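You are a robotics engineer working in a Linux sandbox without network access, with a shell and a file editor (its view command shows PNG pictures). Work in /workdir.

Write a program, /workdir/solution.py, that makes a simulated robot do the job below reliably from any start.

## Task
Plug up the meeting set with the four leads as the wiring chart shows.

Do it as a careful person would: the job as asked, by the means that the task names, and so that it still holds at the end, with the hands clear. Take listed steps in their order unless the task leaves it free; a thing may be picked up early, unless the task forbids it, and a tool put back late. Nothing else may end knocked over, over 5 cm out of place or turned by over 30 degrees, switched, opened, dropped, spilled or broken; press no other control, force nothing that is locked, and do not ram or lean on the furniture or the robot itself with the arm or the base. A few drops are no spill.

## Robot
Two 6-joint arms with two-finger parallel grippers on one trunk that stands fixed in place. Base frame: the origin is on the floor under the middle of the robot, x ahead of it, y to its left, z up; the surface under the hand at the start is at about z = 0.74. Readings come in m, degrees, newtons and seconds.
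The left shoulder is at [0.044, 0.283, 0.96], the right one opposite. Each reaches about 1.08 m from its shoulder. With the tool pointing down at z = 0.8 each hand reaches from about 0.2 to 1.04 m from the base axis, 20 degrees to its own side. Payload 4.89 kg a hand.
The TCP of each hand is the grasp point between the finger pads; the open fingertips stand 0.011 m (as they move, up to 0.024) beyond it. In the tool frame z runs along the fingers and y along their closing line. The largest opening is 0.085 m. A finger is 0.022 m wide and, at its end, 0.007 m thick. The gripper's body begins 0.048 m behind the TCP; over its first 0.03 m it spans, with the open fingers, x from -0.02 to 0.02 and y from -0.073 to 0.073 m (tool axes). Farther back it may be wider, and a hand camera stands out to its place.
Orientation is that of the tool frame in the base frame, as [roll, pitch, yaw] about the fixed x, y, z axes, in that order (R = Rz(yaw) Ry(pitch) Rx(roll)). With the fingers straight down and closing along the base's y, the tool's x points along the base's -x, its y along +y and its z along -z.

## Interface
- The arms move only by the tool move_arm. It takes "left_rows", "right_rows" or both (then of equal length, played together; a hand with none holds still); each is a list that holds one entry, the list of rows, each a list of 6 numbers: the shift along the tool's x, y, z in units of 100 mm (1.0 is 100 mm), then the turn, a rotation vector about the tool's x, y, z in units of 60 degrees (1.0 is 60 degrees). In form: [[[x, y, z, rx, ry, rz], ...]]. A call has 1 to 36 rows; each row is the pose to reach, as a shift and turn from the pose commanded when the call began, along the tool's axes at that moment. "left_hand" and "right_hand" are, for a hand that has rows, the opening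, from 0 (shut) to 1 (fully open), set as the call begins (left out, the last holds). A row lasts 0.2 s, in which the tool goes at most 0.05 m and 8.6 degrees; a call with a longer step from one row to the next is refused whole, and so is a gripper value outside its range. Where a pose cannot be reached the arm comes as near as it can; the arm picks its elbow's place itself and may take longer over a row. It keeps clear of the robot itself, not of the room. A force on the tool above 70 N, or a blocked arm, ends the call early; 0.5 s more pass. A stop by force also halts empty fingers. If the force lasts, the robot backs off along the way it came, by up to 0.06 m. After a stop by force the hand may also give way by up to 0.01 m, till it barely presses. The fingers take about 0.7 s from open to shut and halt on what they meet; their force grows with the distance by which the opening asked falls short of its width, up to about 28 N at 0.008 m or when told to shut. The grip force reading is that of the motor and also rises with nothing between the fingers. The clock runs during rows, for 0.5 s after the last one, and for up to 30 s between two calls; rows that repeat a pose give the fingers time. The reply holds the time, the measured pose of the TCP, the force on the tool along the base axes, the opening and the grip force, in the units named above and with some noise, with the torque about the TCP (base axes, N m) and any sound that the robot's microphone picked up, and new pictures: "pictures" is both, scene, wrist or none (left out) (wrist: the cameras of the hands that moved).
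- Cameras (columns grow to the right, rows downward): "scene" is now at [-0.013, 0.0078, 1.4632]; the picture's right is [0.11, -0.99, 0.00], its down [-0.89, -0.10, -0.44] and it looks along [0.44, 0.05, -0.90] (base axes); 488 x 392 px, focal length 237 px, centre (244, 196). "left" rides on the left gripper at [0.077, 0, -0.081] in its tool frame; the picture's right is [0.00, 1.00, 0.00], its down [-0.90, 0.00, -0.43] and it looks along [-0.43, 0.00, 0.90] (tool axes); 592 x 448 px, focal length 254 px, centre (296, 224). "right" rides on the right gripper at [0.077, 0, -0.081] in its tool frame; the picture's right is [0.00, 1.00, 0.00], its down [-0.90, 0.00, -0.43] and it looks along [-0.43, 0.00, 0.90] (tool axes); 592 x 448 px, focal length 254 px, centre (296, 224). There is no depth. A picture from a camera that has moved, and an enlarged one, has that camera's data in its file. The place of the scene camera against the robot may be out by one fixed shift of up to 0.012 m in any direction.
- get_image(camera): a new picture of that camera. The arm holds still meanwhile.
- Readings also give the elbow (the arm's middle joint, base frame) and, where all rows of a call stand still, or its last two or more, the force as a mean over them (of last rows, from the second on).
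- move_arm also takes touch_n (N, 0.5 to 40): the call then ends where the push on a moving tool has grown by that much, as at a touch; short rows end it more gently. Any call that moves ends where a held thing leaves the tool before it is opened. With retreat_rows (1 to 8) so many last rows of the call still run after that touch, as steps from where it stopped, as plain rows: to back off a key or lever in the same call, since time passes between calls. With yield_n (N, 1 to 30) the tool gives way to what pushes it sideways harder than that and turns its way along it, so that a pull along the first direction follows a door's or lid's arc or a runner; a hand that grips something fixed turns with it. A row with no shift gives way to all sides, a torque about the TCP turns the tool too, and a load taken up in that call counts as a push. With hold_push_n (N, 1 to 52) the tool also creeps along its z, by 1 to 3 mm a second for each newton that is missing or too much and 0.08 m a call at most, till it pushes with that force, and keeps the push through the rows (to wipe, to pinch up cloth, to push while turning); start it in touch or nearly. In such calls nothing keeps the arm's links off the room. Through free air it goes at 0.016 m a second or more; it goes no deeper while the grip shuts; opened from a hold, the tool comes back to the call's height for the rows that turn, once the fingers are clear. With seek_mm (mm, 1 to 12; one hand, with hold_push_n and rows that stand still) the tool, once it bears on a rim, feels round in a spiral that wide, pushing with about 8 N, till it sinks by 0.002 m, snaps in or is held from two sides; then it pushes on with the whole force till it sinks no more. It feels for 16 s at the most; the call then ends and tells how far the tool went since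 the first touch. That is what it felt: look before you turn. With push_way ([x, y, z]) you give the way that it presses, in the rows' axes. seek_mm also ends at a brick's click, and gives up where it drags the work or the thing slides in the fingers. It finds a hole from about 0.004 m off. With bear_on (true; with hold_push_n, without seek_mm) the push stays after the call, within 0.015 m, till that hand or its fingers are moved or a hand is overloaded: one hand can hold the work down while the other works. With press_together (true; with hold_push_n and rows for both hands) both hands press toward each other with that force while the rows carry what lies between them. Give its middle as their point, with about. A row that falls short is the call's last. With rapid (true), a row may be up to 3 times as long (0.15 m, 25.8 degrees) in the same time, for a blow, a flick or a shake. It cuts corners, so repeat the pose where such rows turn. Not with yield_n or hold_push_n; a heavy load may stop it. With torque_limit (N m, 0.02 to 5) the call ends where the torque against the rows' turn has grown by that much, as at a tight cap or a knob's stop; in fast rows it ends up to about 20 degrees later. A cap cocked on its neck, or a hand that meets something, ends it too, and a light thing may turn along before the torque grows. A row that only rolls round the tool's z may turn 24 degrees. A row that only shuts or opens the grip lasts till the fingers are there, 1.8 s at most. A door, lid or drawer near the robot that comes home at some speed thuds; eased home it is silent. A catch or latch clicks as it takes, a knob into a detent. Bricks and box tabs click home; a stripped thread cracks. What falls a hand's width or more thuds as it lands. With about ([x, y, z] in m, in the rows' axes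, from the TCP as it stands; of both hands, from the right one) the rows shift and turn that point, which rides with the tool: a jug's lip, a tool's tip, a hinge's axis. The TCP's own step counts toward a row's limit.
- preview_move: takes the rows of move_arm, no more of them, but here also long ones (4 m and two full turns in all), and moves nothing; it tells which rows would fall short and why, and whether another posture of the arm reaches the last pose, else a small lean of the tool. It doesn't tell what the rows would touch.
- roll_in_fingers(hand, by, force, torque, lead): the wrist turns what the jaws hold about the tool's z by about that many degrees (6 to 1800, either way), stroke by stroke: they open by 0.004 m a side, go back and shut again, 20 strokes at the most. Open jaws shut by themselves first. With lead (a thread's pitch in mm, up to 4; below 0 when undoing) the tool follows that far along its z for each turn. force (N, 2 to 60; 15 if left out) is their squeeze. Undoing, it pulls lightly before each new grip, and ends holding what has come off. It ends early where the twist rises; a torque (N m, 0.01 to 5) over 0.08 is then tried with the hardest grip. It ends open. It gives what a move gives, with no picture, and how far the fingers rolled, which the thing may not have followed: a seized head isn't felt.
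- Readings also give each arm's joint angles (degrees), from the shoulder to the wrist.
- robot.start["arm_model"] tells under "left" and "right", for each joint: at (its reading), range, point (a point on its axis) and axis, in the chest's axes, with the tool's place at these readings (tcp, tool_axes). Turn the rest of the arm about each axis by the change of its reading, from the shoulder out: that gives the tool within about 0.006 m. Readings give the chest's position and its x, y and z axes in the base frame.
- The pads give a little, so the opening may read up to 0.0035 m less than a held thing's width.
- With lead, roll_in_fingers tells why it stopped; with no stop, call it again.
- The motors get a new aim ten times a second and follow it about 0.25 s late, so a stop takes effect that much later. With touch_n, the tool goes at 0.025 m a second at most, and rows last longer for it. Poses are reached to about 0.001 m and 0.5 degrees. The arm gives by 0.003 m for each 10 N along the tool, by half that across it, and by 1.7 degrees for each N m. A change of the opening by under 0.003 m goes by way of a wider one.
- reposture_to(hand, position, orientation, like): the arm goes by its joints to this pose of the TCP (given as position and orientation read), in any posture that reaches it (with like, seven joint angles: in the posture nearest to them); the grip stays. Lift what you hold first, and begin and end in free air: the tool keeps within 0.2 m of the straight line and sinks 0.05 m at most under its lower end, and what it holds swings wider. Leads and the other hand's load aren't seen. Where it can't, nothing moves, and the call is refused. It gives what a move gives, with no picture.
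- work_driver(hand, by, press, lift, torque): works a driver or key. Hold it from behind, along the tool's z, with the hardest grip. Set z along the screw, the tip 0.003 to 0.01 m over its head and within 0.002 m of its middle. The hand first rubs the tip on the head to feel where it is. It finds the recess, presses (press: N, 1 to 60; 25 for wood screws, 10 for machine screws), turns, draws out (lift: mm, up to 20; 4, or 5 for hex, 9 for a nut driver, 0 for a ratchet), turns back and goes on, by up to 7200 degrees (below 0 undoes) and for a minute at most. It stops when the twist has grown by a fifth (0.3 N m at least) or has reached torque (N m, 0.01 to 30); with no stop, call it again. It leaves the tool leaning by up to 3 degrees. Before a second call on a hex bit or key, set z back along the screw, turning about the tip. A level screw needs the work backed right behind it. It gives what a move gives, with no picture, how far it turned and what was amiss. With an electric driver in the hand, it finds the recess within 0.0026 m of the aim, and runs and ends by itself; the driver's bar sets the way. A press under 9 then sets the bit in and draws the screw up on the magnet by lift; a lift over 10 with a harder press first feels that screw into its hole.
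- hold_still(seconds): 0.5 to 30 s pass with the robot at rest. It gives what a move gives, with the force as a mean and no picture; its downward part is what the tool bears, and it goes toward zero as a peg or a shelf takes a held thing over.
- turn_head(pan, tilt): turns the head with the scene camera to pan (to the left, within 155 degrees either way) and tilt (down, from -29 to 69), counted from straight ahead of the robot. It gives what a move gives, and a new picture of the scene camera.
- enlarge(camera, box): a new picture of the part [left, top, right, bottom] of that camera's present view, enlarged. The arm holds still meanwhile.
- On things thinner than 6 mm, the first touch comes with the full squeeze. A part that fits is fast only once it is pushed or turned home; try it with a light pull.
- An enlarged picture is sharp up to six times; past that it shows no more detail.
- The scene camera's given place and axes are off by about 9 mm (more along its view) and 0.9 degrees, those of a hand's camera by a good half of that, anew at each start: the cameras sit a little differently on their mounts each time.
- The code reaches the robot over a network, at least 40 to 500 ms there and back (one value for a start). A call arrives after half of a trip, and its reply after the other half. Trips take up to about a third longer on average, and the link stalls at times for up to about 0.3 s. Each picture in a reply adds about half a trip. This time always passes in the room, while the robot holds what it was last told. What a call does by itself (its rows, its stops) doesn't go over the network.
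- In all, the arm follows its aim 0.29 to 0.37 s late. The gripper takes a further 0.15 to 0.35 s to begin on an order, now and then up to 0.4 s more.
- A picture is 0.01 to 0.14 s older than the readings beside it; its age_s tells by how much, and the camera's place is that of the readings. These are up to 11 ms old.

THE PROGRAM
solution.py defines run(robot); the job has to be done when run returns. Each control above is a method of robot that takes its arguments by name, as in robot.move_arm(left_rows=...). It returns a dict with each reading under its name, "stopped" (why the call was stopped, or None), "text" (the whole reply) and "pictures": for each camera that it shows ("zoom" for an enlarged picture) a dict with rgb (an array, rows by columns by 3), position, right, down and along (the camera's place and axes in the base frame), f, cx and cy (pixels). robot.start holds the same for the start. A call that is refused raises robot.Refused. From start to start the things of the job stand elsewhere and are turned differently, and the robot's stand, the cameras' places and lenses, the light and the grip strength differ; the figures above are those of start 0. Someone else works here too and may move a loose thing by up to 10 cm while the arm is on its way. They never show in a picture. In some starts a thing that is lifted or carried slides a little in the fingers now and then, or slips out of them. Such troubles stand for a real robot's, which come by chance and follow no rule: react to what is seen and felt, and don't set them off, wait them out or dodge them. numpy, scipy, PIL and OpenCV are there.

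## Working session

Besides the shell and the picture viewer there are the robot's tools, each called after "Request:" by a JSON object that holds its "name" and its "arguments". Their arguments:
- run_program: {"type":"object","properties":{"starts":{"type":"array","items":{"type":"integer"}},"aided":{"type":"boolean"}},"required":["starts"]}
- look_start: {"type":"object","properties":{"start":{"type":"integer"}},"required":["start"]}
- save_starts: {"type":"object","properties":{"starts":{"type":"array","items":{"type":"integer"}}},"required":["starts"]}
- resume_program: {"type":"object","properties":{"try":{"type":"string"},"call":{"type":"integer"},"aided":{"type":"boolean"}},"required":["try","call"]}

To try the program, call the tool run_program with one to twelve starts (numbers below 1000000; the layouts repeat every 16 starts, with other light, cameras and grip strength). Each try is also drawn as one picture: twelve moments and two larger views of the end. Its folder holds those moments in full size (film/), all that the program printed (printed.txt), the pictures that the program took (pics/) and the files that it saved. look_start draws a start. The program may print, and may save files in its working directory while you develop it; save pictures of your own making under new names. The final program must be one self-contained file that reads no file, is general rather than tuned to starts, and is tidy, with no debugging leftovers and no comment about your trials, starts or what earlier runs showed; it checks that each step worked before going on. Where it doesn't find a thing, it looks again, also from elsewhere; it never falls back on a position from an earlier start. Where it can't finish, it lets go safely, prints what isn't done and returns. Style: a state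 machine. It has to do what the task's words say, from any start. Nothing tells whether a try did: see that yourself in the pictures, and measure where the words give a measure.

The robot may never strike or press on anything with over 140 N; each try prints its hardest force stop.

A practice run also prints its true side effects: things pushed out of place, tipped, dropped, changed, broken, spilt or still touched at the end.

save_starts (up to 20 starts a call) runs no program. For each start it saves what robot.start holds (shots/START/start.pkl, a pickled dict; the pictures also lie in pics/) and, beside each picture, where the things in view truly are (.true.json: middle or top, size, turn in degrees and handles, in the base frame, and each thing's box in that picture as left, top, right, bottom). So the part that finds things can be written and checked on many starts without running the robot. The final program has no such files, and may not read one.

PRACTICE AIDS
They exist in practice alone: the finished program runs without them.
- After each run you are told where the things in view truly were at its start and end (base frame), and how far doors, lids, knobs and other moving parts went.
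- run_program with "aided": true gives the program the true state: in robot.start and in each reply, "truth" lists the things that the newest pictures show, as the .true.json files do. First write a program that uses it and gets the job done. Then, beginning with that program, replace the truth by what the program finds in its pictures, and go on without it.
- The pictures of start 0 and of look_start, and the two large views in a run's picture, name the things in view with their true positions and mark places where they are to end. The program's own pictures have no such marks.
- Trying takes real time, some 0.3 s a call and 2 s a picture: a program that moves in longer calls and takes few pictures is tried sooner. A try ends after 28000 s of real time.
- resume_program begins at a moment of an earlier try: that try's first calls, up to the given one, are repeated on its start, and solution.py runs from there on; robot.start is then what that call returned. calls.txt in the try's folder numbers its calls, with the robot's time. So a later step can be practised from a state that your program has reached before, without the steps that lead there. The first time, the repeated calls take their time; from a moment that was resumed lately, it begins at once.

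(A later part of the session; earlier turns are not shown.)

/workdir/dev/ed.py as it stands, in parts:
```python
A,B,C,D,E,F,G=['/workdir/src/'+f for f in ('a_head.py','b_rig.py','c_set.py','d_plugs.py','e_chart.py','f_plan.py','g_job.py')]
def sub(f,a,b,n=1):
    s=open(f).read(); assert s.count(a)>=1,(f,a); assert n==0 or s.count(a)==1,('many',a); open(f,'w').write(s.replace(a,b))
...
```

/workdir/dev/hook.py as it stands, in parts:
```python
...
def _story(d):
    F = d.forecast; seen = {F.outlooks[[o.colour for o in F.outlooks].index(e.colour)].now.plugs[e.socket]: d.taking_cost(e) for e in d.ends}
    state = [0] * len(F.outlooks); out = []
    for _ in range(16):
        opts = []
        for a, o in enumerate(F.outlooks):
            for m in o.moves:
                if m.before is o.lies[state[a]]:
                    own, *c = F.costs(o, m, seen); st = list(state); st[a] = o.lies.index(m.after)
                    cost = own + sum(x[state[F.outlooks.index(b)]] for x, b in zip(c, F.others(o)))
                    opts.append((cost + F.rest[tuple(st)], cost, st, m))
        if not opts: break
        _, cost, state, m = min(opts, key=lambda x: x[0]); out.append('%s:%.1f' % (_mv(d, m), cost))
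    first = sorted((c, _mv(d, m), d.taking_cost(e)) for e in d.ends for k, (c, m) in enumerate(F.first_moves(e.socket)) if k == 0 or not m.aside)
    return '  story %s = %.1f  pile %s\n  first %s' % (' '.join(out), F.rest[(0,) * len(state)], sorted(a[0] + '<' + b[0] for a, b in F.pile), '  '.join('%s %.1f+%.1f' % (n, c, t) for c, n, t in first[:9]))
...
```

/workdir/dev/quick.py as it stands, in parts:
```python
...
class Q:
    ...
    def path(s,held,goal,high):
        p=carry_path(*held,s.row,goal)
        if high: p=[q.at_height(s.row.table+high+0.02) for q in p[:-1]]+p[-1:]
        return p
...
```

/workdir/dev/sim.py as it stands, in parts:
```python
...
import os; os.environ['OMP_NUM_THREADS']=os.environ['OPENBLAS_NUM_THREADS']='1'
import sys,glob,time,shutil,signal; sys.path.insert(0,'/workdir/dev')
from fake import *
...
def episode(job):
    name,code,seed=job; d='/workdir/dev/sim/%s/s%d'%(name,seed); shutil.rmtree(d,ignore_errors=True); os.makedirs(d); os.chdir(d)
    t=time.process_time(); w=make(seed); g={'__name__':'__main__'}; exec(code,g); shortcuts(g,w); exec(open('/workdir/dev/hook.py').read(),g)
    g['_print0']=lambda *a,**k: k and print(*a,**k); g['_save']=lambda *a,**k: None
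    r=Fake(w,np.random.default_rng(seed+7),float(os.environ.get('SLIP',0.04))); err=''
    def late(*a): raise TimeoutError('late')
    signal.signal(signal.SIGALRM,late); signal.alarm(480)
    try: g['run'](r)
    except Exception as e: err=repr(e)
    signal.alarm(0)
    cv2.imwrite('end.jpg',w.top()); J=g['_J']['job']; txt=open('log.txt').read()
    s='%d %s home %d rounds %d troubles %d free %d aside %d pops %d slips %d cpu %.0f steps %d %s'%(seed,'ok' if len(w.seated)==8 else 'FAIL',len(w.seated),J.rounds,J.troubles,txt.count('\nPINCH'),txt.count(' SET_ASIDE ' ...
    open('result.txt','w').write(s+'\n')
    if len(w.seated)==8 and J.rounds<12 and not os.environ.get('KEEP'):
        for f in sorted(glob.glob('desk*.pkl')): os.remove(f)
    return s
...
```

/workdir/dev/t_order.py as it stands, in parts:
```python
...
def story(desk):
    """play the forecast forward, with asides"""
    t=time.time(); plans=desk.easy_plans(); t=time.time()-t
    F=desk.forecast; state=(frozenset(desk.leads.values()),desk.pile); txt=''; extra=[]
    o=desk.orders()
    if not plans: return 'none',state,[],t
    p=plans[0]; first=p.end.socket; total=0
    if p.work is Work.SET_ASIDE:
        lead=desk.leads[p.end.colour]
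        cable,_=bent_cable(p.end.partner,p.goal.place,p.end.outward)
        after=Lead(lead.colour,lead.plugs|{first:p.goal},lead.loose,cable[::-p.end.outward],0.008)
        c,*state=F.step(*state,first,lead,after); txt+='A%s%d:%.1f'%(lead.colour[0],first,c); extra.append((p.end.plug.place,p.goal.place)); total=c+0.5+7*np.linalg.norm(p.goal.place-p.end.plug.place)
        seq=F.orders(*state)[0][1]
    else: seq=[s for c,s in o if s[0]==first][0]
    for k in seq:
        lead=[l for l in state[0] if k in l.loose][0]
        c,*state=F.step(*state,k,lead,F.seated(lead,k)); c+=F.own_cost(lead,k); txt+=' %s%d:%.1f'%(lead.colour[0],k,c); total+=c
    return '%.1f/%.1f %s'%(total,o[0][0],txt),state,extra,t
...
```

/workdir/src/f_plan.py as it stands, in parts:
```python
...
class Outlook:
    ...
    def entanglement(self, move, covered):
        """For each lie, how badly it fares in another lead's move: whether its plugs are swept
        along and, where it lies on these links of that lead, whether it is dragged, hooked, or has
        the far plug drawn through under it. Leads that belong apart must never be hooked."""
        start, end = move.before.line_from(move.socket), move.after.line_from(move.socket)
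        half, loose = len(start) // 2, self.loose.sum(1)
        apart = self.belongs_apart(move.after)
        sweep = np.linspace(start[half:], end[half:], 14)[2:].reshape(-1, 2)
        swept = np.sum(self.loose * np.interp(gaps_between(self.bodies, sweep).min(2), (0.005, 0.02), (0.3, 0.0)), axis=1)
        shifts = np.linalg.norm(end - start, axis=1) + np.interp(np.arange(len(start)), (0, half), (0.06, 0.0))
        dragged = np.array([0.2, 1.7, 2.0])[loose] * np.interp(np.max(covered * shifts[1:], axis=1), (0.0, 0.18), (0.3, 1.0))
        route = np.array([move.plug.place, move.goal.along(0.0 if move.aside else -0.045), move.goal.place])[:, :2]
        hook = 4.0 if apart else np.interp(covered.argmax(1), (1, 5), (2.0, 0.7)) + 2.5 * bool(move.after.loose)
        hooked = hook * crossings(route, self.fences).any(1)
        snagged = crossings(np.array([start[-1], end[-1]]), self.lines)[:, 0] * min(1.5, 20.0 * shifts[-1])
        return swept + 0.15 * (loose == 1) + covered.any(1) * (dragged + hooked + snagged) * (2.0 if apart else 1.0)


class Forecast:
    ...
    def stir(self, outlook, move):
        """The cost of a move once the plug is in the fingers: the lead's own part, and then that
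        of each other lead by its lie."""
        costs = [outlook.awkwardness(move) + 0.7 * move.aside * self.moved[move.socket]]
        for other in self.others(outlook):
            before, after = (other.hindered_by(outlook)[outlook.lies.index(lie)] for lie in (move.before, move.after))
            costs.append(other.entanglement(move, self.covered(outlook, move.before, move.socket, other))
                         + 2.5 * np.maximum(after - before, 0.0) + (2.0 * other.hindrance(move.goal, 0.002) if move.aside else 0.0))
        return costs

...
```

```bash
cd /workdir && rm -rf dev/src_q0 && cp -r src dev/src_q0 && sed -i 's/ + 2.5 \* bool(move.after.loose)//; s/2.5 \* np.maximum(after - before, 0.0)/0.0/' dev/src_q0/f_plan.py && sed -i 's/    for _ in range(16):\n        opts/XX/' dev/hook.py && python3 - <<'E'
import sys; sys.path.insert(0,'/workdir/dev')
from ed import *
sub('/workdir/dev/hook.py',"        if not opts: break\n","        if not opts or F.rest[tuple(state)] == 0: break\n")
E
(python3 dev/sim.py q0 dev/src_q0 2 18 9 25 1 1022 34 41 > /tmp/q0.log 2>&1; sort -n /tmp/q0.log; dev/brief.sh dev/sim/q0/s* | sed 's/{[^}]*}//g; s/SET_ASIDE:/~/g' | cut -c1-400)
```

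```text
1 ok home 8 rounds 10 troubles 0 free 0 aside 2 pops 0 slips 0 cpu 71 steps 27376 
2 ok home 8 rounds 11 troubles 0 free 0 aside 1 pops 1 slips 1 cpu 83 steps 36146 
9 ok home 8 rounds 13 troubles 1 free 0 aside 2 pops 1 slips 1 cpu 75 steps 40401 
18 ok home 8 rounds 12 troubles 2 free 1 aside 1 pops 0 slips 2 cpu 79 steps 35493 
25 ok home 8 rounds 11 troubles 0 free 1 aside 2 pops 0 slips 0 cpu 64 steps 36483 
34 ok home 8 rounds 9 troubles 0 free 1 aside 0 pops 0 slips 0 cpu 69 steps 30458 
41 ok home 8 rounds 13 troubles 2 free 1 aside 2 pops 1 slips 0 cpu 92 steps 39166 
1022 ok home 8 rounds 10 troubles 0 free 1 aside 1 pops 0 slips 0 cpu 67 steps 26673 
== dev/sim/q0/s1: ~r6 g7 g5 ~b0 b2 y3 y1 b0 r4 r6 |   END [0, 1, 2, 3, 4, 5, 6, 7] rounds 10 troubles 0 calls 188 t 204
== dev/sim/q0/s1022: ~b0 g5 r4 r6 b2 y3 y1 b0 FREE:N7 g7 |   END [0, 1, 2, 3, 4, 5, 6, 7] rounds 10 troubles 0 calls 194 t 201
== dev/sim/q0/s18: b0 b2  [carry the held thing left the tool] g5 r4  [carry the held thing left the tool] b2 y3 ~r6 g7 r6 r4^ FREE:y1 y1 |   END [0, 1, 2, 3, 4, 5, 6, 7] rounds 12 troubles 2 calls 266 t 315
== dev/sim/q0/s2: b0 b2 g5 r4 ~r6 g7 r6 y3 UNPLUG:b0 POP(#205) y1 b0 |   END [0, 1, 2, 3, 4, 5, 6, 7] rounds 11 troubles 0 calls 267 t 316
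== dev/sim/q0/s25: b0 b2 ~y3^ ~g7 r4 r6 g7 g5 y3^ FREE:y1 y1 |   END [0, 1, 2, 3, 4, 5, 6, 7] rounds 11 troubles 0 calls 255 t 319
== dev/sim/q0/s34: g5 r4 r6 g7 b0 b2 y3 FREE:y1 y1 |   END [0, 1, 2, 3, 4, 5, 6, 7] rounds 9 troubles 0 calls 221 t 272
== dev/sim/q0/s41: b0 b2 ~y3^ ~g7 r4 r6 g7 g5 y3^ UNPLUG:b0 POP(#202) [lay_down the held thing left the tool] [press the fingers did not get the plug] FREE:y1 y1 b0 |   END [0, 1, 2, 3, 4, 5, 6, 7] rounds 13 troubles 2 calls 281 t 337
== dev/sim/q0/s9: b0 b2 ~y3^ ~g7 r4 r6  [carry the held thing left the tool] r6 g7 g5 y3^ UNPLUG:b0 POP(#214) y1 b0 |   END [0, 1, 2, 3, 4, 5, 6, 7] rounds 13 troubles 1 calls 288 t 342
```

```bash
cd /workdir && ls && cat build.sh && wc -l src/*.py && cat src/a_head.py src/b_rig.py
```

```text
__pycache__
build.sh
dev
pics
runs
shots
solution.py
src
start0
#!/bin/bash
cd /workdir
cat src/*.py > solution.py
for f in "$@"; do cat dev/$f.py >> solution.py; done
python3 -m py_compile solution.py && wc -l solution.py
  186 src/a_head.py
  139 src/b_rig.py
   99 src/c_set.py
  267 src/d_plugs.py
   33 src/e_chart.py
  559 src/f_plan.py
  421 src/g_job.py
 1704 total
"""Plug up the meeting set: four leads, eight sockets, as the wiring chart shows.

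Lengths are in metres and angles in degrees unless a name says otherwise.
"""
import itertools
from collections import Counter
from contextlib import suppress
from dataclasses import dataclass, replace
from enum import Enum, auto
from functools import cache, cached_property, reduce

import cv2
import numpy as np
from scipy import ndimage
from scipy.optimize import least_squares
from scipy.spatial.distance import cdist
from scipy.spatial.transform import Rotation
from scipy.special import ndtr

# ---------------------------------------------------------------- the robot

HANDS = ("left", "right")
SIDE = {"left": 1.0, "right": -1.0}
UP = np.array([0.0, 0.0, 1.0])
FULL_OPENING = 0.085
FINGER_REACH = 0.0245          # from the TCP to the ends of nearly shut fingers
FINGER_HALF_WIDTH = 0.011
WRIST_BEHIND = 0.242           # from the TCP back to the middle of the wrist
CAMERA_ON_TOOL = np.array([0.077, 0.0, -0.081])
CAMERA_AXES_ON_TOOL = np.array([[0.0, -0.9027, -0.4303], [1.0, 0.0, 0.0], [0.0, -0.4303, 0.9027]])
NOMINAL_TABLE = 0.74

# ---------------------------------------------------------------- the meeting set

SOCKET_HEIGHT = 0.032          # above the table
# Along the row of devices from the middle of the hub, from left to right.
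SOCKET_PLACES = np.array([0.275, 0.170, 0.072, 0.024, -0.024, -0.072, -0.155, -0.267])
SOCKET_NAMES = ("network box", "speaker", "hub port 1", "hub port 2", "hub port 3", "hub port 4",
                "camera", "screen")
COLOURS = ("blue", "yellow", "red", "green")


class Trouble(Exception):
    """A step did not work."""


# ---------------------------------------------------------------- geometry

def turn(axis, degrees):
    return cv2.Rodrigues(np.radians(degrees) * np.eye(3)["xyz".index(axis)])[0]


def wrap(degrees):
    return (degrees + 180.0) % 360.0 - 180.0


def heading(degrees):
    return np.array([np.cos(np.radians(degrees)), np.sin(np.radians(degrees)), 0.0 * degrees])


TOOL_DOWN = np.diag([-1.0, 1.0, -1.0])


@dataclass(frozen=True)
class Pose:
    """A pose of the tool. At yaw 0 its camera is on the robot's side and looks ahead; a lean
    takes the wrist back toward that side; a roll tips the closing line out of the level."""
    place: np.ndarray
    yaw: float = 0.0
    lean: float = 0.0
    roll: float = 0.0

    @cached_property
    def axes(self):
        return turn("z", self.yaw) @ turn("x", self.roll) @ turn("y", -self.lean) @ TOOL_DOWN

    @property
    def angles(self):
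        return np.array([self.yaw, self.lean, self.roll])

    def shifted(self, by):
        return replace(self, place=self.place + by)

    def at_height(self, z):
        return replace(self, place=np.array([self.place[0], self.place[1], z]))

    def steps_to(self, other, stride, swing):
        """Even steps, no longer than these, that end at another pose."""
        shift, twist = other.place - self.place, other.angles - self.angles
        count = int(np.ceil(max(1.0, np.linalg.norm(shift) / stride, np.abs(twist).sum() / swing)))
        return [Pose(self.place + shift * k / count, *(self.angles + twist * k / count)) for k in range(1, count + 1)]

    @staticmethod
    def from_axes(place, axes, near_yaw):
        yaw, roll, pitch = Rotation.from_matrix(axes @ TOOL_DOWN).as_euler("ZXY", degrees=True)
        return Pose(np.array(place, float), near_yaw + wrap(yaw - near_yaw), -pitch, roll)


class View:
    """A picture with its camera. `fault` is the camera's error in its own axes: shift (3),
    turn in radians (3) and share of the focal length."""

    def __init__(self, picture, fault=np.zeros(7)):
        self.picture = picture
        self.rgb = np.asarray(picture["rgb"])
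        left, _, right = np.linalg.svd(np.stack([picture[k] for k in ("right", "down", "along")], 1))
        axes = left @ right
        self.place = np.asarray(picture["position"]) + axes @ fault[:3]
        self.axes = axes @ Rotation.from_rotvec(fault[3:6]).as_matrix()
        self.focal = picture["f"] * (1.0 + fault[6])
        self.centre = np.array([picture["cx"], picture["cy"]], float)
        self.size = np.array(self.rgb.shape[1::-1])

    @cached_property
    def tints(self):
        """For each lead's colour, how much each pixel has it: about 1 on the lead, 0 on grey things."""
        rgb = cv2.GaussianBlur(self.rgb.astype(np.float32), (0, 0), 0.7)
        sparse = rgb[::3, ::3]
        pale = sparse.min(2)
        r, g, b = cv2.split(rgb / (np.median(sparse[pale >= np.percentile(pale, 70)], 0) + 1.0))
        excess = {"blue": np.minimum(b - g, b - r) / 0.42,
                  "yellow": (np.minimum(r, g) - b - 0.7 * np.maximum(g - r, 0) - 0.09) / 0.46,
                  "red": np.minimum(r - g, r - b) / 0.54,
                  "green": np.minimum(g - r, 1.4 * (g - b)) / 0.48}
        light = np.maximum(np.maximum(r, g), b) + 0.1
        return {colour: np.clip(amount / light, 0.0, 1.0) for colour, amount in excess.items()}

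    def project(self, points):
        local = (np.asarray(points) - self.place) @ self.axes
        return self.centre + self.focal * local[..., :2] / np.maximum(local[..., 2:], 1e-4)

    def ray(self, pixels):
        flat = (np.asarray(pixels, float) - self.centre) / self.focal
        return np.concatenate([flat, np.ones_like(flat[..., :1])], -1) @ self.axes.T

    def on_level(self, pixels, z):
        ray = self.ray(pixels)
        return self.place + ray * (z - self.place[2]) / ray[..., 2:]

    def margin(self, pixels):
        """How far these pixels lie inside the picture."""
        return np.minimum(pixels, self.size - pixels).min(-1)

    def sample(self, image, pixels):
        """The values of an image of this view at a two-dimensional array of pixel places."""
        grid = np.clip(pixels - 0.5, -1e4, 1e4).astype(np.float32)
        return cv2.remap(image, grid[..., 0], grid[..., 1], cv2.INTER_LINEAR, borderMode=cv2.BORDER_REPLICATE)

    def box_round(self, points):
        """The box, of the picture's own shape, to enlarge so that it holds these points."""
        pixels = self.project(points).reshape(-1, 2)
        low, high = pixels.min(0), pixels.max(0)
        half = self.size / 2 * np.clip(((high - low) / self.size).max(), 1 / 6, 1.0)
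        middle = np.clip((low + high) / 2, half, self.size - half)
        return [float(v) for v in (*(middle - half), *(middle + half))]


def box_corners(low, high):
    return np.array(list(itertools.product(*zip(low, high))), float)


@dataclass(frozen=True)
class Row:
    """The frame of the devices: the origin is on the hub's face amid its sockets, x runs into
    the faces and y to the left."""
    origin: np.ndarray
    yaw: float

    @cached_property
    def axes(self):
        return turn("z", self.yaw)

    @property
    def table(self):
        return self.origin[2] - SOCKET_HEIGHT

    def to_base(self, local):
        return self.origin + np.asarray(local, float) @ self.axes.T

    def to_local(self, points):
        return (np.asarray(points) - self.origin) @ self.axes

    def sockets(self):
        return self.to_base(np.outer(SOCKET_PLACES, [0.0, 1.0, 0.0]))


# ---------------------------------------------------------------- arms and cameras

class Rig:
    """The robot's controls, in poses of the base frame."""

    def __init__(self, robot):
        self.robot = robot
        self.reading = robot.start
        self.yaw = dict.fromkeys(HANDS, 0.0)
        self.fault = {camera: np.zeros(7) for camera in (*HANDS, "scene")}
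        self.latest = dict(robot.start["pictures"])
        self.sounds = []

    def call(self, control, **arguments):
        try:
            reply = getattr(self.robot, control)(**arguments)
        except self.robot.Refused as refusal:
            raise Trouble(f"{control} was refused: {refusal}") from refusal
        self.latest.update(reply.get("pictures") or {})
        self.sounds += [line for line in reply["text"].splitlines() if line.startswith("heard")]
        return reply

    def heard(self, sound):
        """Whether this sound has come since it was last asked about."""
        before = len(self.sounds)
        self.sounds = [line for line in self.sounds if sound not in line]
        return len(self.sounds) < before

    def pose(self, hand):
        axes = Rotation.from_euler("xyz", self.reading[hand + "_orientation"], degrees=True).as_matrix()
        return Pose.from_axes(self.reading[hand + "_position"], axes, self.yaw[hand])

    def opening(self, hand):
        return self.reading[hand + "_gripper_width"]

    def stretch(self, hand, pose):
        """The level way from an arm's upright first axis to its wrist."""
        axis = self.robot.start["arm_model"][hand]["point"][0]
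        return (pose.place - WRIST_BEHIND * pose.axes[:, 2] - axis) * [1.0, 1.0, 0.0]

    def steps(self, hand, start, poses, stride, swing):
        """Short steps through the poses that keep the wrist away from the arm's own axis."""
        steps = [start]
        for goal in poses:
            start = steps[-1]
            least = min(0.33, *(np.linalg.norm(self.stretch(hand, end)) for end in (start, goal)))
            for step in start.steps_to(goal, 0.95 * stride, swing):
                way = self.stretch(hand, step)
                steps += steps[-1].steps_to(step.shifted(way * max(0.0, least / np.linalg.norm(way) - 1.0)), stride, swing + 0.1)
        return steps[1:]

    def rows(self, hand, poses):
        start = self.pose(hand)
        shifts = [start.axes.T @ (pose.place - start.place) * 10.0 for pose in poses]
        twists = [Rotation.from_matrix(start.axes.T @ pose.axes).as_rotvec(degrees=True) / 60.0 for pose in poses]
        return [np.hstack([shifts, twists]).tolist()]

    def move(self, paths, stride=0.04, rest=1, opening=None, look=False, touch=None):
        """Lead each hand in `paths` through its poses. Tells whether a touch ended the move."""
        steps = {hand: self.steps(hand, self.pose(hand), poses, stride, 8.0) for hand, poses in paths.items()}
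        count = max(map(len, steps.values())) + rest
        steps = {hand: poses + poses[-1:] * (count - len(poses)) for hand, poses in steps.items()}
        wide_turn = any(np.ptp([pose.yaw for pose in poses]) > 150.0 for poses in steps.values())
        for part in np.array_split(np.arange(count), np.ceil(count / (20 if wide_turn else 32))):
            parts = {hand: self.pose(hand).steps_to(poses[part[0]], 0.048, 8.5) + poses[part[0] + 1:part[-1] + 1]
                     for hand, poses in steps.items()}
            longest = max(map(len, parts.values()))
            arguments = {hand + "_rows": self.rows(hand, poses + poses[-1:] * (longest - len(poses)))
                         for hand, poses in parts.items()}
            if opening is not None:
                arguments.update({hand + "_hand": opening / FULL_OPENING for hand in paths})
            if look and part[-1] == count - 1:
                arguments["pictures"] = "wrist"
            if touch:
                arguments["touch_n"] = touch
            self.reading = self.call("move_arm", **arguments)
            for hand, poses in parts.items():
                self.yaw[hand] = poses[len(poses) // 2].yaw
                self.yaw[hand] = self.pose(hand).yaw
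            stopped = self.reading["stopped"]
            if stopped and touch and "as was asked" in stopped:
                return True
            if stopped or "out of reach" in self.reading["text"]:
                raise Trouble(stopped or "the arm fell short")
        return False

    def go(self, hand, *poses, **options):
        return self.move({hand: list(poses)}, **options)

    def settle(self, hand, pose):
        """Go to a pose and take out what the arm stays short of it."""
        for _ in range(3):
            self.go(hand, pose, stride=0.01)
            if np.linalg.norm(self.pose(hand).place - pose.place) < 0.0009:
                return

    def set_fingers(self, hand, opening):
        """Open or shut the fingers, and wait till they stand. Gives the opening."""
        for _ in range(3):
            self.go(hand, self.pose(hand), opening=opening, rest=3)
            if abs(self.opening(hand) - opening) < 0.002 or self.reading[hand + "_finger_force"] > 10.0:
                break
        return self.opening(hand)

    def reaches(self, hand, poses):
        if not all(0.30 < np.linalg.norm(self.stretch(hand, pose)) < 0.87 for pose in poses):
            return False
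        steps = self.steps(hand, self.pose(hand), poses, 0.12, 45.0)
        try:
            return "fall short" not in self.call("preview_move", **{hand + "_rows": self.rows(hand, steps)})["text"]
        except Trouble:
            return False

    def reposture(self, hand, pose):
        """Go by the joints, to a posture like the one at the start."""
        self.reading = self.call("reposture_to", hand=hand, position=pose.place.tolist(),
                                 orientation=Rotation.from_matrix(pose.axes).as_euler("xyz", degrees=True).tolist(),
                                 like=list(self.robot.start[hand + "_joint angles"]))
        self.yaw[hand] = pose.yaw

    def turn_head(self, pan, tilt):
        self.reading = self.call("turn_head", pan=pan, tilt=tilt)

    def view(self, camera):
        """The picture that the last looking move or head turn brought."""
        return View(self.latest[camera], self.fault[camera])

    def enlarge(self, camera, points):
        """An enlarged picture of these points of the base frame."""
        picture = self.latest[camera]
        if camera in HANDS:
            pose = self.pose(camera)
            right, down, along = (pose.axes @ CAMERA_AXES_ON_TOOL).T
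            picture = {**picture, "right": right, "down": down, "along": along,
                       "position": pose.place + pose.axes @ CAMERA_ON_TOOL}
        box = View(picture, self.fault[camera]).box_round(points)
        return View(self.call("enlarge", camera=camera, box=box)["pictures"]["zoom"], self.fault[camera])
```

```bash
cd /workdir && cat src/g_job.py
```

```text
# ---------------------------------------------------------------- the job

class State(Enum):
    FIND_SET = auto()
    CALIBRATE = auto()
    READ_CHART = auto()
    SURVEY = auto()
    LOOK_CLOSELY = auto()
    CHOOSE = auto()
    INSPECT = auto()
    GRASP = auto()
    CARRY = auto()
    ALIGN = auto()
    PUSH = auto()
    PRESS = auto()
    UNPLUG = auto()
    LAY_DOWN = auto()
    PINCH = auto()
    DRAW = auto()
    RELEASE = auto()
    RECOVER = auto()
    FINISH = auto()


class Job:
    """The state machine. Each state is the method of its name and gives the next state."""
    HEAD_POSES = ((0, 52), (12, 48), (-12, 56), (0, 42))
    # Yaw, lean, distance and place along the row for each look at the sockets.
    SOCKET_LOOKS = ((0, 20, 0.30, 0.0), (35, 15, 0.22, 0.05), (30, 35, 0.20, 0.0), (0, 35, 0.17, 0.0),
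                    (-30, 35, 0.20, 0.0), (-35, 15, 0.22, -0.05), (0, 8, 0.20, 0.0))
    # Shift ahead, roll and dip: how a plug may lie otherwise than it seemed to.
    LIES = ((0.0, 0, 0), (0.006, 0, 0), (-0.006, 0, 0), (0.0, 0, 12), (0.0, 25, 0), (0.0, -25, 0), (0.0, 90, 0))
    # To the left and up: where a plug is aimed after each miss.
    SEARCH = ((0.0, 0.0), (0.0, 0.002), (0.0, -0.002), (0.0018, 0.0), (-0.0018, 0.0))
    MOST_ROUNDS = 45
    MOST_TROUBLES = 30

    def __init__(self, robot):
        self.rig = Rig(robot)
        self.row = None
        self.rows = {}
        self.desk = None
        self.plan = None
        self.held = None
        self.socket_row = None
        self.looked_closely = False
        self.in_doubt = False
        self.presses = Counter()
        self.rounds = 0
        self.troubles = 0

    def run(self):
        state = State.FIND_SET
        while state:
            try:
                state = getattr(self, state.name.lower())()
            except Trouble as trouble:
                print(f"{state.name.lower()}: {trouble}")
                self.troubles += 1
                if self.plan and state is not State.LAY_DOWN:
                    self.desk.note_setback(self.plan)
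                state = State.LAY_DOWN if self.holds_plug() and state is not State.LAY_DOWN else State.RECOVER

    # -------- shared steps

    def above(self, pose):
        return pose.at_height(max(pose.place[2], (self.row.table if self.rows else NOMINAL_TABLE) + TRAVEL_HEIGHT))

    def park(self, hands=HANDS):
        away = [hand for hand in hands if np.linalg.norm(self.rig.pose(hand).place - PARK[hand].place) > 0.02]
        if away:
            self.rig.move({hand: [self.above(self.rig.pose(hand)), PARK[hand]] for hand in away}, stride=0.045)

    def holds_plug(self):
        return self.held is not None and abs(self.rig.opening(self.plan.hand) - self.plan.end.plug.span) < 0.003

    def held_plug(self):
        plug, pose = self.held
        return plug.carried(pose, self.rig.pose(self.plan.hand))

    def measure_held(self, also=()):
        """See how the plug sits in the fingers. Gives the picture."""
        if not self.holds_plug():
            raise Trouble("the plug has slipped out")
        hand, guess = self.plan.hand, self.held_plug()
        view = self.rig.enlarge(hand, [*guess.surroundings(0.02), *also])
        plug, share = fit_plug(view, guess, np.array([0.004, 0.001, 0.004, 1.5, 15.0, 1.5]),
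                               [(0.0, 0.0, dip) for dip in (0.0, -20.0, 20.0, -40.0, 40.0)], held=True)
        if share < 0.7:
            raise Trouble("the plug does not sit in the fingers as it should")
        self.held = plug, self.rig.pose(hand)
        return view

    def hands_for(self, place):
        return HANDS if place[1] > 0.0 else HANDS[::-1]

    def can_take(self, plan, plug, lean, play):
        """Whether the plan's hand, at this lean, can take a plug to the goal. Sets the grip."""
        row, end = self.rows[plan.hand], plan.end
        plan.lean, plan.grip = lean, grip_on(plug, lean, row, row.yaw + 70.0 * end.outward)
        held = between_fingers(plug, plan.grip)
        plan.run_up = self.desk.run_up(plug, plan.grip)
        path = [plan.grip, *carry_path(held, plan.grip, row, plan.goal, plan.run_up)]
        if plan.work is Work.SEAT:
            path.append(pose_that_brings(held, plan.grip, plug_at(row, end.socket, end.colour)))
        ends = plug.to_base(level_points([-TAIL, plug.nose - 0.012], [-0.003, 0.003]))
        return (self.desk.clear(ends, 0.0) and self.desk.fits(path, plug.width + 2 * play)
                and self.rig.reaches(plan.hand, [self.above(replace(plan.grip, lean=0.0)), *path, self.above(path[-1])]))

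    def find_way(self, plan):
        """Fill in the hand and the poses of a plan. Tells whether there are any."""
        desk, end = self.desk, plan.end
        if plan.work is Work.FREE:
            for plan.hand in self.hands_for(plan.grip.place) if desk.fits([plan.grip, *plan.path], PINCH_OPENING) else ():
                if self.rig.reaches(plan.hand, [self.above(plan.grip), plan.grip, *plan.path, self.above(plan.path[-1])]):
                    return True
            return False
        if plan.work is Work.UNPLUG:
            plan.hand, plan.grip = hand_for(end.socket), grip_on(end.plug, LEANS[0], self.row, self.row.yaw)
            return True
        if plan.work is Work.SEAT:
            plan.goal = plug_at(self.row, end.socket, end.colour, LOOK_GAP)
        ways = list(itertools.product(self.hands_for(end.plug.place + plan.goal.place), LEANS))
        first = desk.setbacks_at(end, end.plug.place) % len(ways)
        for plan.hand, lean in ways[first:] + ways[:first]:
            if self.can_take(plan, end.plug, lean, PLAY + 0.002):
                return True
        return False

    def shut_at_grip(self, leeway):
        """Come down to the plan's grip and shut the fingers. Gives their opening."""
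        rig, plan = self.rig, self.plan
        rig.go(plan.hand, plan.grip, touch=7.0)
        if rig.pose(plan.hand).place[2] > plan.grip.place[2] + leeway:
            raise Trouble("something is under a finger")
        return rig.set_fingers(plan.hand, 0.0)

    def grip_in_socket(self):
        plan = self.plan
        self.park()
        self.rig.go(plan.hand, self.above(plan.grip), plan.grip.shifted(0.02 * UP), opening=plan.end.plug.width + 4 * PLAY)
        if abs(self.shut_at_grip(0.003) - plan.end.plug.width) > 0.003:
            raise Trouble("the fingers did not get the plug")

    def check_socket(self, socket):
        """Look from above whether a socket's plug is home. Gives a plan if it sits askew."""
        desk, hand = self.desk, hand_for(socket)
        home = plug_at(self.rows[hand], socket, desk.wiring[socket])
        view = self.rig.enlarge(hand, home.surroundings(0.025))
        plug, share = fit_plug(view, home, np.array([0.005, 0.001, 0.0007, 1.0, 1.5, 1.5]))
        out, aside, low = (home.place - plug.place) @ home.axes
        askew = abs(wrap(plug.angles[0] - home.angles[0])) > 5.0
        if share > 0.8 and max(abs(aside), abs(low)) < 0.004 and out < 0.012:
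            desk.seated.add(socket)
        if socket in desk.seated and share > 0.7 and (askew or out > 0.0028) and self.presses[socket] < 2:
            grip = grip_on(replace(home, place=home.along(-out)), LEANS[0], self.row, self.row.yaw)
            return Plan(Work.PRESS, End(home.colour, socket, plug), grip, hand=hand)
        if share < 0.2 or (share > 0.5 and out > 0.0028):
            desk.seated.discard(socket)
        return None

    # -------- getting to know the place

    def find_set(self):
        self.park()
        height = NOMINAL_TABLE + SOCKET_HEIGHT
        self.rig.turn_head(*self.HEAD_POSES[self.troubles % len(self.HEAD_POSES)])
        self.rig.fault["scene"], self.rows = np.zeros(7), {}
        view = self.rig.enlarge("scene", box_corners([0.38, -0.5, height], [0.8, 0.42, height]))
        self.row = find_row(view, (0.35, -0.3), (0.8, 0.2), height, np.arange(-15.0, 15.1, 0.75))
        if not self.row:
            raise Trouble("the devices are not to be seen")
        return State.CALIBRATE

    def calibrate(self):
        rig, rows = self.rig, {}
        for hand in HANDS:
            row, pictures = self.row, []
            for yaw, lean, distance, along in self.SOCKET_LOOKS:
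                target = row.to_base([0.0, (along + 0.015 * (self.troubles % 3)) * SIDE[hand], 0.0])
                rig.go(hand, aim(target, row.yaw + yaw * SIDE[hand], lean, distance), rest=2, look=True)
                pictures.append(rig.latest[hand])
                if len(pictures) == 1:
                    row = find_row(rig.view(hand), row.origin[:2] - 0.05, row.origin[:2] + 0.05, row.origin[2],
                                   row.yaw + np.arange(-4.0, 4.1, 1.0)) or row
            result = calibrate(pictures, row)
            if not result:
                raise Trouble("the pictures of the sockets do not agree")
            rig.fault[hand], rows[hand] = result
            self.park()
        true = Row(np.mean([row.origin for row in rows.values()], 0), np.mean([row.yaw for row in rows.values()]))
        scene, swing = rig.view("scene"), true.axes @ self.row.axes.T
        shift = true.origin + swing @ (scene.place - self.row.origin) - scene.place
        rig.fault["scene"] = np.array([*shift @ scene.axes, *Rotation.from_matrix(swing).as_rotvec() @ scene.axes, 0.0])
        self.row, self.rows = true, rows
        return State.READ_CHART

    def read_chart(self):
        behind_row = self.row.to_base([[0.1, 0.38, 0.0], [0.1, -0.38, 0.0], [0.25, 0.38, 0.25], [0.25, -0.38, 0.25],
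                                       [0.42, 0.0, 0.25]])
        wiring = read_chart(self.rig.enlarge("scene", behind_row), self.row)
        for hand in HANDS:
            if not wiring:
                self.rig.go(hand, aim(self.row.to_base([0.17, 0.0, 0.13]), self.row.yaw, 10.0, 0.36), rest=2, look=True)
                wiring = read_chart(self.rig.view(hand), self.row)
                self.park()
        if not wiring:
            raise Trouble("the chart cannot be read")
        self.desk = Desk(self.row, wiring)
        return State.SURVEY

    # -------- seeing what is left to do

    def halves(self):
        """The corners of the left and the right half of the table before the devices."""
        return [self.row.to_base(box_corners([-0.30, -0.03 * SIDE[hand], -SOCKET_HEIGHT], [0.0, 0.38 * SIDE[hand], 0.01]))
                for hand in HANDS]

    def survey(self):
        self.plan = None
        self.in_doubt |= self.rig.heard("pop")
        if self.in_doubt or len(self.desk.seated) == len(self.desk.wiring):
            return State.LOOK_CLOSELY
        self.park()
        self.desk.update([self.rig.enlarge("scene", half) for half in self.halves()])
        self.looked_closely = False
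        return State.CHOOSE

    def look_closely(self):
        self.plan = None
        self.park()
        aside = 0.17 + 0.025 * (self.troubles % 3)
        self.rig.move({hand: [Pose(self.row.to_base([-0.05, aside * SIDE[hand], 0.26]), self.row.yaw, -10.0)]
                       for hand in HANDS}, stride=0.045, rest=2)
        self.plan = next(filter(None, map(self.check_socket, range(len(SOCKET_PLACES)))), None)
        self.in_doubt = self.plan is not None
        if self.plan:
            return State.PRESS
        if len(self.desk.seated) == len(self.desk.wiring):
            return State.FINISH
        self.desk.update([self.rig.enlarge(hand, half) for hand, half in zip(HANDS, self.halves())], may_unplug=True)
        self.looked_closely = True
        self.park()
        return State.CHOOSE

    def choose(self):
        self.plan = next(filter(self.find_way, self.desk.plans(easy_only=not self.looked_closely)), None)
        if not self.plan and not self.looked_closely:
            return State.LOOK_CLOSELY
        if not self.plan:
            raise Trouble("no loose end can be taken")
        self.rounds += 1
        if self.rounds > self.MOST_ROUNDS:
            return State.FINISH
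        return {Work.FREE: State.PINCH, Work.UNPLUG: State.UNPLUG}.get(self.plan.work, State.INSPECT)

    # -------- taking a plug home

    def inspect(self):
        rig, plan, desk = self.rig, self.plan, self.desk
        hand, row, guess = plan.hand, self.rows[plan.hand], plan.end.plug
        rig.go(hand, self.above(replace(plan.grip, lean=0.0)), opening=guess.width + 2 * PLAY, stride=0.045, rest=2)
        view = rig.enlarge(hand, guess.surroundings(0.04))
        middle = row.to_local(guess.place)[:2]
        table = TableMap([view], row, middle - 0.07, middle + 0.07)
        near = [plug for plug in table.plugs(guess.colour, desk.seated_plugs())
                if np.linalg.norm(plug.place - guess.place) < 0.025]
        if not near:
            raise Trouble("the plug is not where it was")
        plug, _ = fit_plug(view, near[0], np.array([0.01, 0.01, 0.002, 8.0, 2.0, 20.0]), self.LIES[:3])
        beside, over = crowding(plug, table, PLAY)
        if beside > 0.33 or over > 0.06:
            raise Trouble("another lead is in the fingers' way")
        turned = abs(wrap(plug.angles[0] - guess.angles[0])) > 60.0
        if turned or not any(self.can_take(plan, plug, lean, PLAY) for lean in dict.fromkeys((plan.lean, *LEANS))):
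            raise Trouble("the plug cannot be taken as it lies")
        rig.go(hand, plan.grip.shifted(0.045 * UP), rest=2)
        plug, share = fit_plug(rig.enlarge(hand, plug.surroundings(0.028)), plug,
                               np.array([0.005, 0.005, 0.003, 15.0, 10.0, 10.0]), self.LIES)
        if share < 0.5:
            raise Trouble("the plug does not show clearly")
        if plug.on_side and plan.work is Work.SEAT:
            plan.work, plan.goal = Work.SET_ASIDE, None
        plan.end.plug, plan.grip = plug, grip_on(plug, plan.lean, row, plan.grip.yaw)
        return State.GRASP

    def grasp(self):
        rig, plan = self.rig, self.plan
        hand, plug = plan.hand, plan.end.plug
        rig.go(hand, plan.grip.shifted(0.018 * UP), rest=0)
        width = self.shut_at_grip(0.0045)
        if abs(width - plug.span) > 0.0018:
            raise Trouble(f"the fingers shut to {width * 1000:.1f} mm")
        self.held = between_fingers(plug, rig.pose(hand)), rig.pose(hand)
        return State.CARRY if plan.work is Work.SEAT else State.LAY_DOWN

    def carry(self):
        rig, plan = self.rig, self.plan
        hand, row = plan.hand, self.rows[plan.hand]
        goal = plug_at(row, plan.end.socket, plan.end.colour, LOOK_GAP)
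        rig.go(hand, *carry_path(self.held_plug(), rig.pose(hand), row, goal, plan.run_up), stride=0.02, rest=2)
        return State.ALIGN

    def align(self):
        rig, plan = self.rig, self.plan
        hand, row, socket, colour = plan.hand, self.rows[plan.hand], plan.end.socket, plan.end.colour
        for _ in range(4):
            place = row.sockets()[socket]
            view = self.measure_held(also=place + box_corners(np.full(3, -0.01), np.full(3, 0.01)))
            ready, home = (pose_that_brings(*self.held, plug_at(row, socket, colour, gap)) for gap in (LOOK_GAP, None))
            if not -5.0 < home.lean < 42.0 or not self.desk.fits([ready, home], self.held[0].width + 0.006):
                raise Trouble("the plug has moved too far in the fingers")
            if np.abs(ready.angles - rig.pose(hand).angles).max() < 5.0:
                seen = measure_socket(view, row, place)
                shift = seen[0] - place if seen and np.linalg.norm(seen[0] - place) < 0.0035 else 0.0
                self.socket_row = Row(row.origin + shift + row.axes[:, 1:] @ self.SEARCH[plan.misses], row.yaw)
                return State.PUSH
            rig.go(hand, ready, stride=0.01, rest=2)
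        raise Trouble("the plug keeps turning in the fingers")

    def push(self):
        rig, plan = self.rig, self.plan
        hand, ahead = plan.hand, self.row.axes[:, 0]
        back, ready, home = (pose_that_brings(*self.held, plug_at(self.socket_row, plan.end.socket, plan.end.colour, gap))
                             for gap in (LOOK_GAP, PUSH_GAP, None))
        rig.settle(hand, ready)
        rig.heard("snap")
        rig.go(hand, rig.pose(hand).shifted((home.place - rig.pose(hand).place) @ ahead * ahead + 0.012 * ahead),
               stride=0.003, touch=20.0)
        if rig.heard("snap"):
            self.desk.seated.add(plan.end.socket)
            return State.RELEASE
        rig.go(hand, back, stride=0.01, rest=2)
        plan.misses += 1
        if plan.misses == len(self.SEARCH):
            raise Trouble("the plug does not go home")
        return State.ALIGN

    def press(self):
        rig, plan = self.rig, self.plan
        self.presses[plan.end.socket] += 1
        self.grip_in_socket()
        rig.go(plan.hand, rig.pose(plan.hand).shifted(0.02 * self.row.axes[:, 0]), stride=0.003, touch=20.0)
        return State.RELEASE

    # -------- moving a plug to a better place

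    def unplug(self):
        rig, plan = self.rig, self.plan
        self.grip_in_socket()
        self.held, self.in_doubt = (plan.end.plug, rig.pose(plan.hand)), True
        rig.go(plan.hand, plan.grip.shifted(-0.03 * self.row.axes[:, 0]), stride=0.003, touch=25.0)
        if np.linalg.norm(rig.pose(plan.hand).place - plan.grip.place) < 0.02:
            self.held = None
            raise Trouble("the plug does not come out")
        self.desk.seated.discard(plan.end.socket)
        return State.LAY_DOWN

    def lay_down(self):
        rig, plan = self.rig, self.plan
        hand, row, start = plan.hand, self.rows[plan.hand], self.rig.pose(plan.hand)
        self.desk.moves[plan.end.socket] += 1
        plug = between_fingers(plan.end.plug, plan.grip).carried(plan.grip, start)
        chosen = [plan.goal] if plan.goal and plan.work is not Work.SEAT else []
        for spot in chosen + self.desk.spots(plan.end):
            path = carry_path(plug, start, row, spot)
            if self.desk.fits(path[-2:], plug.width + 2 * PLAY) and rig.reaches(hand, path[-2:]):
                rig.go(hand, *path[:-1], path[-1].shifted(0.02 * UP), stride=0.02)
                rig.go(hand, path[-1].shifted(0.0005 * UP), touch=6.0)
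                return State.RELEASE
        raise Trouble("there is no free place in reach")

    def pinch(self):
        rig, plan = self.rig, self.plan
        self.desk.moves[plan.end.socket] += 1
        rig.go(plan.hand, self.above(plan.grip), plan.grip.shifted(0.02 * UP), opening=PINCH_OPENING)
        if not 0.001 < self.shut_at_grip(0.003) < 2.6 * CABLE_RADIUS:
            raise Trouble("the fingers did not get the cable alone")
        return State.DRAW

    def draw(self):
        rig, plan = self.rig, self.plan
        rig.go(plan.hand, *plan.path[:-1], plan.path[-1].shifted(0.015 * UP), stride=0.012)
        rig.go(plan.hand, plan.path[-1], touch=6.0)
        return State.RELEASE

    # -------- letting go

    def release(self):
        rig, hand = self.rig, self.plan.hand
        self.held = None
        rig.set_fingers(hand, rig.opening(hand) + 0.009)
        rig.go(hand, rig.pose(hand).shifted(0.03 * UP - 0.004 * self.row.axes[:, 0]), stride=0.015, rest=0)
        return State.SURVEY

    def recover(self):
        """Let go, and bring both hands back by any way."""
        rig, self.held, self.plan = self.rig, None, None
        for hand in HANDS:
            with suppress(Trouble):
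                if rig.reading[hand + "_finger_force"] > 5.0:
                    rig.set_fingers(hand, rig.opening(hand) + 0.009)
                self.park([hand])
                continue
            with suppress(Trouble):
                rig.go(hand, self.above(rig.pose(hand)))
            with suppress(Trouble):
                rig.reposture(hand, PARK[hand])
        if self.troubles >= self.MOST_TROUBLES:
            return State.FINISH
        return State.SURVEY if self.desk else State.FIND_SET

    def finish(self):
        with suppress(Trouble):
            self.park()
        missing = [name for k, name in enumerate(SOCKET_NAMES) if not self.desk or k not in self.desk.seated]
        print("Not done: no plug is home in " + ", ".join(missing) + "." if missing else "All eight plugs are home.")


def run(robot):
    Job(robot).run()
```

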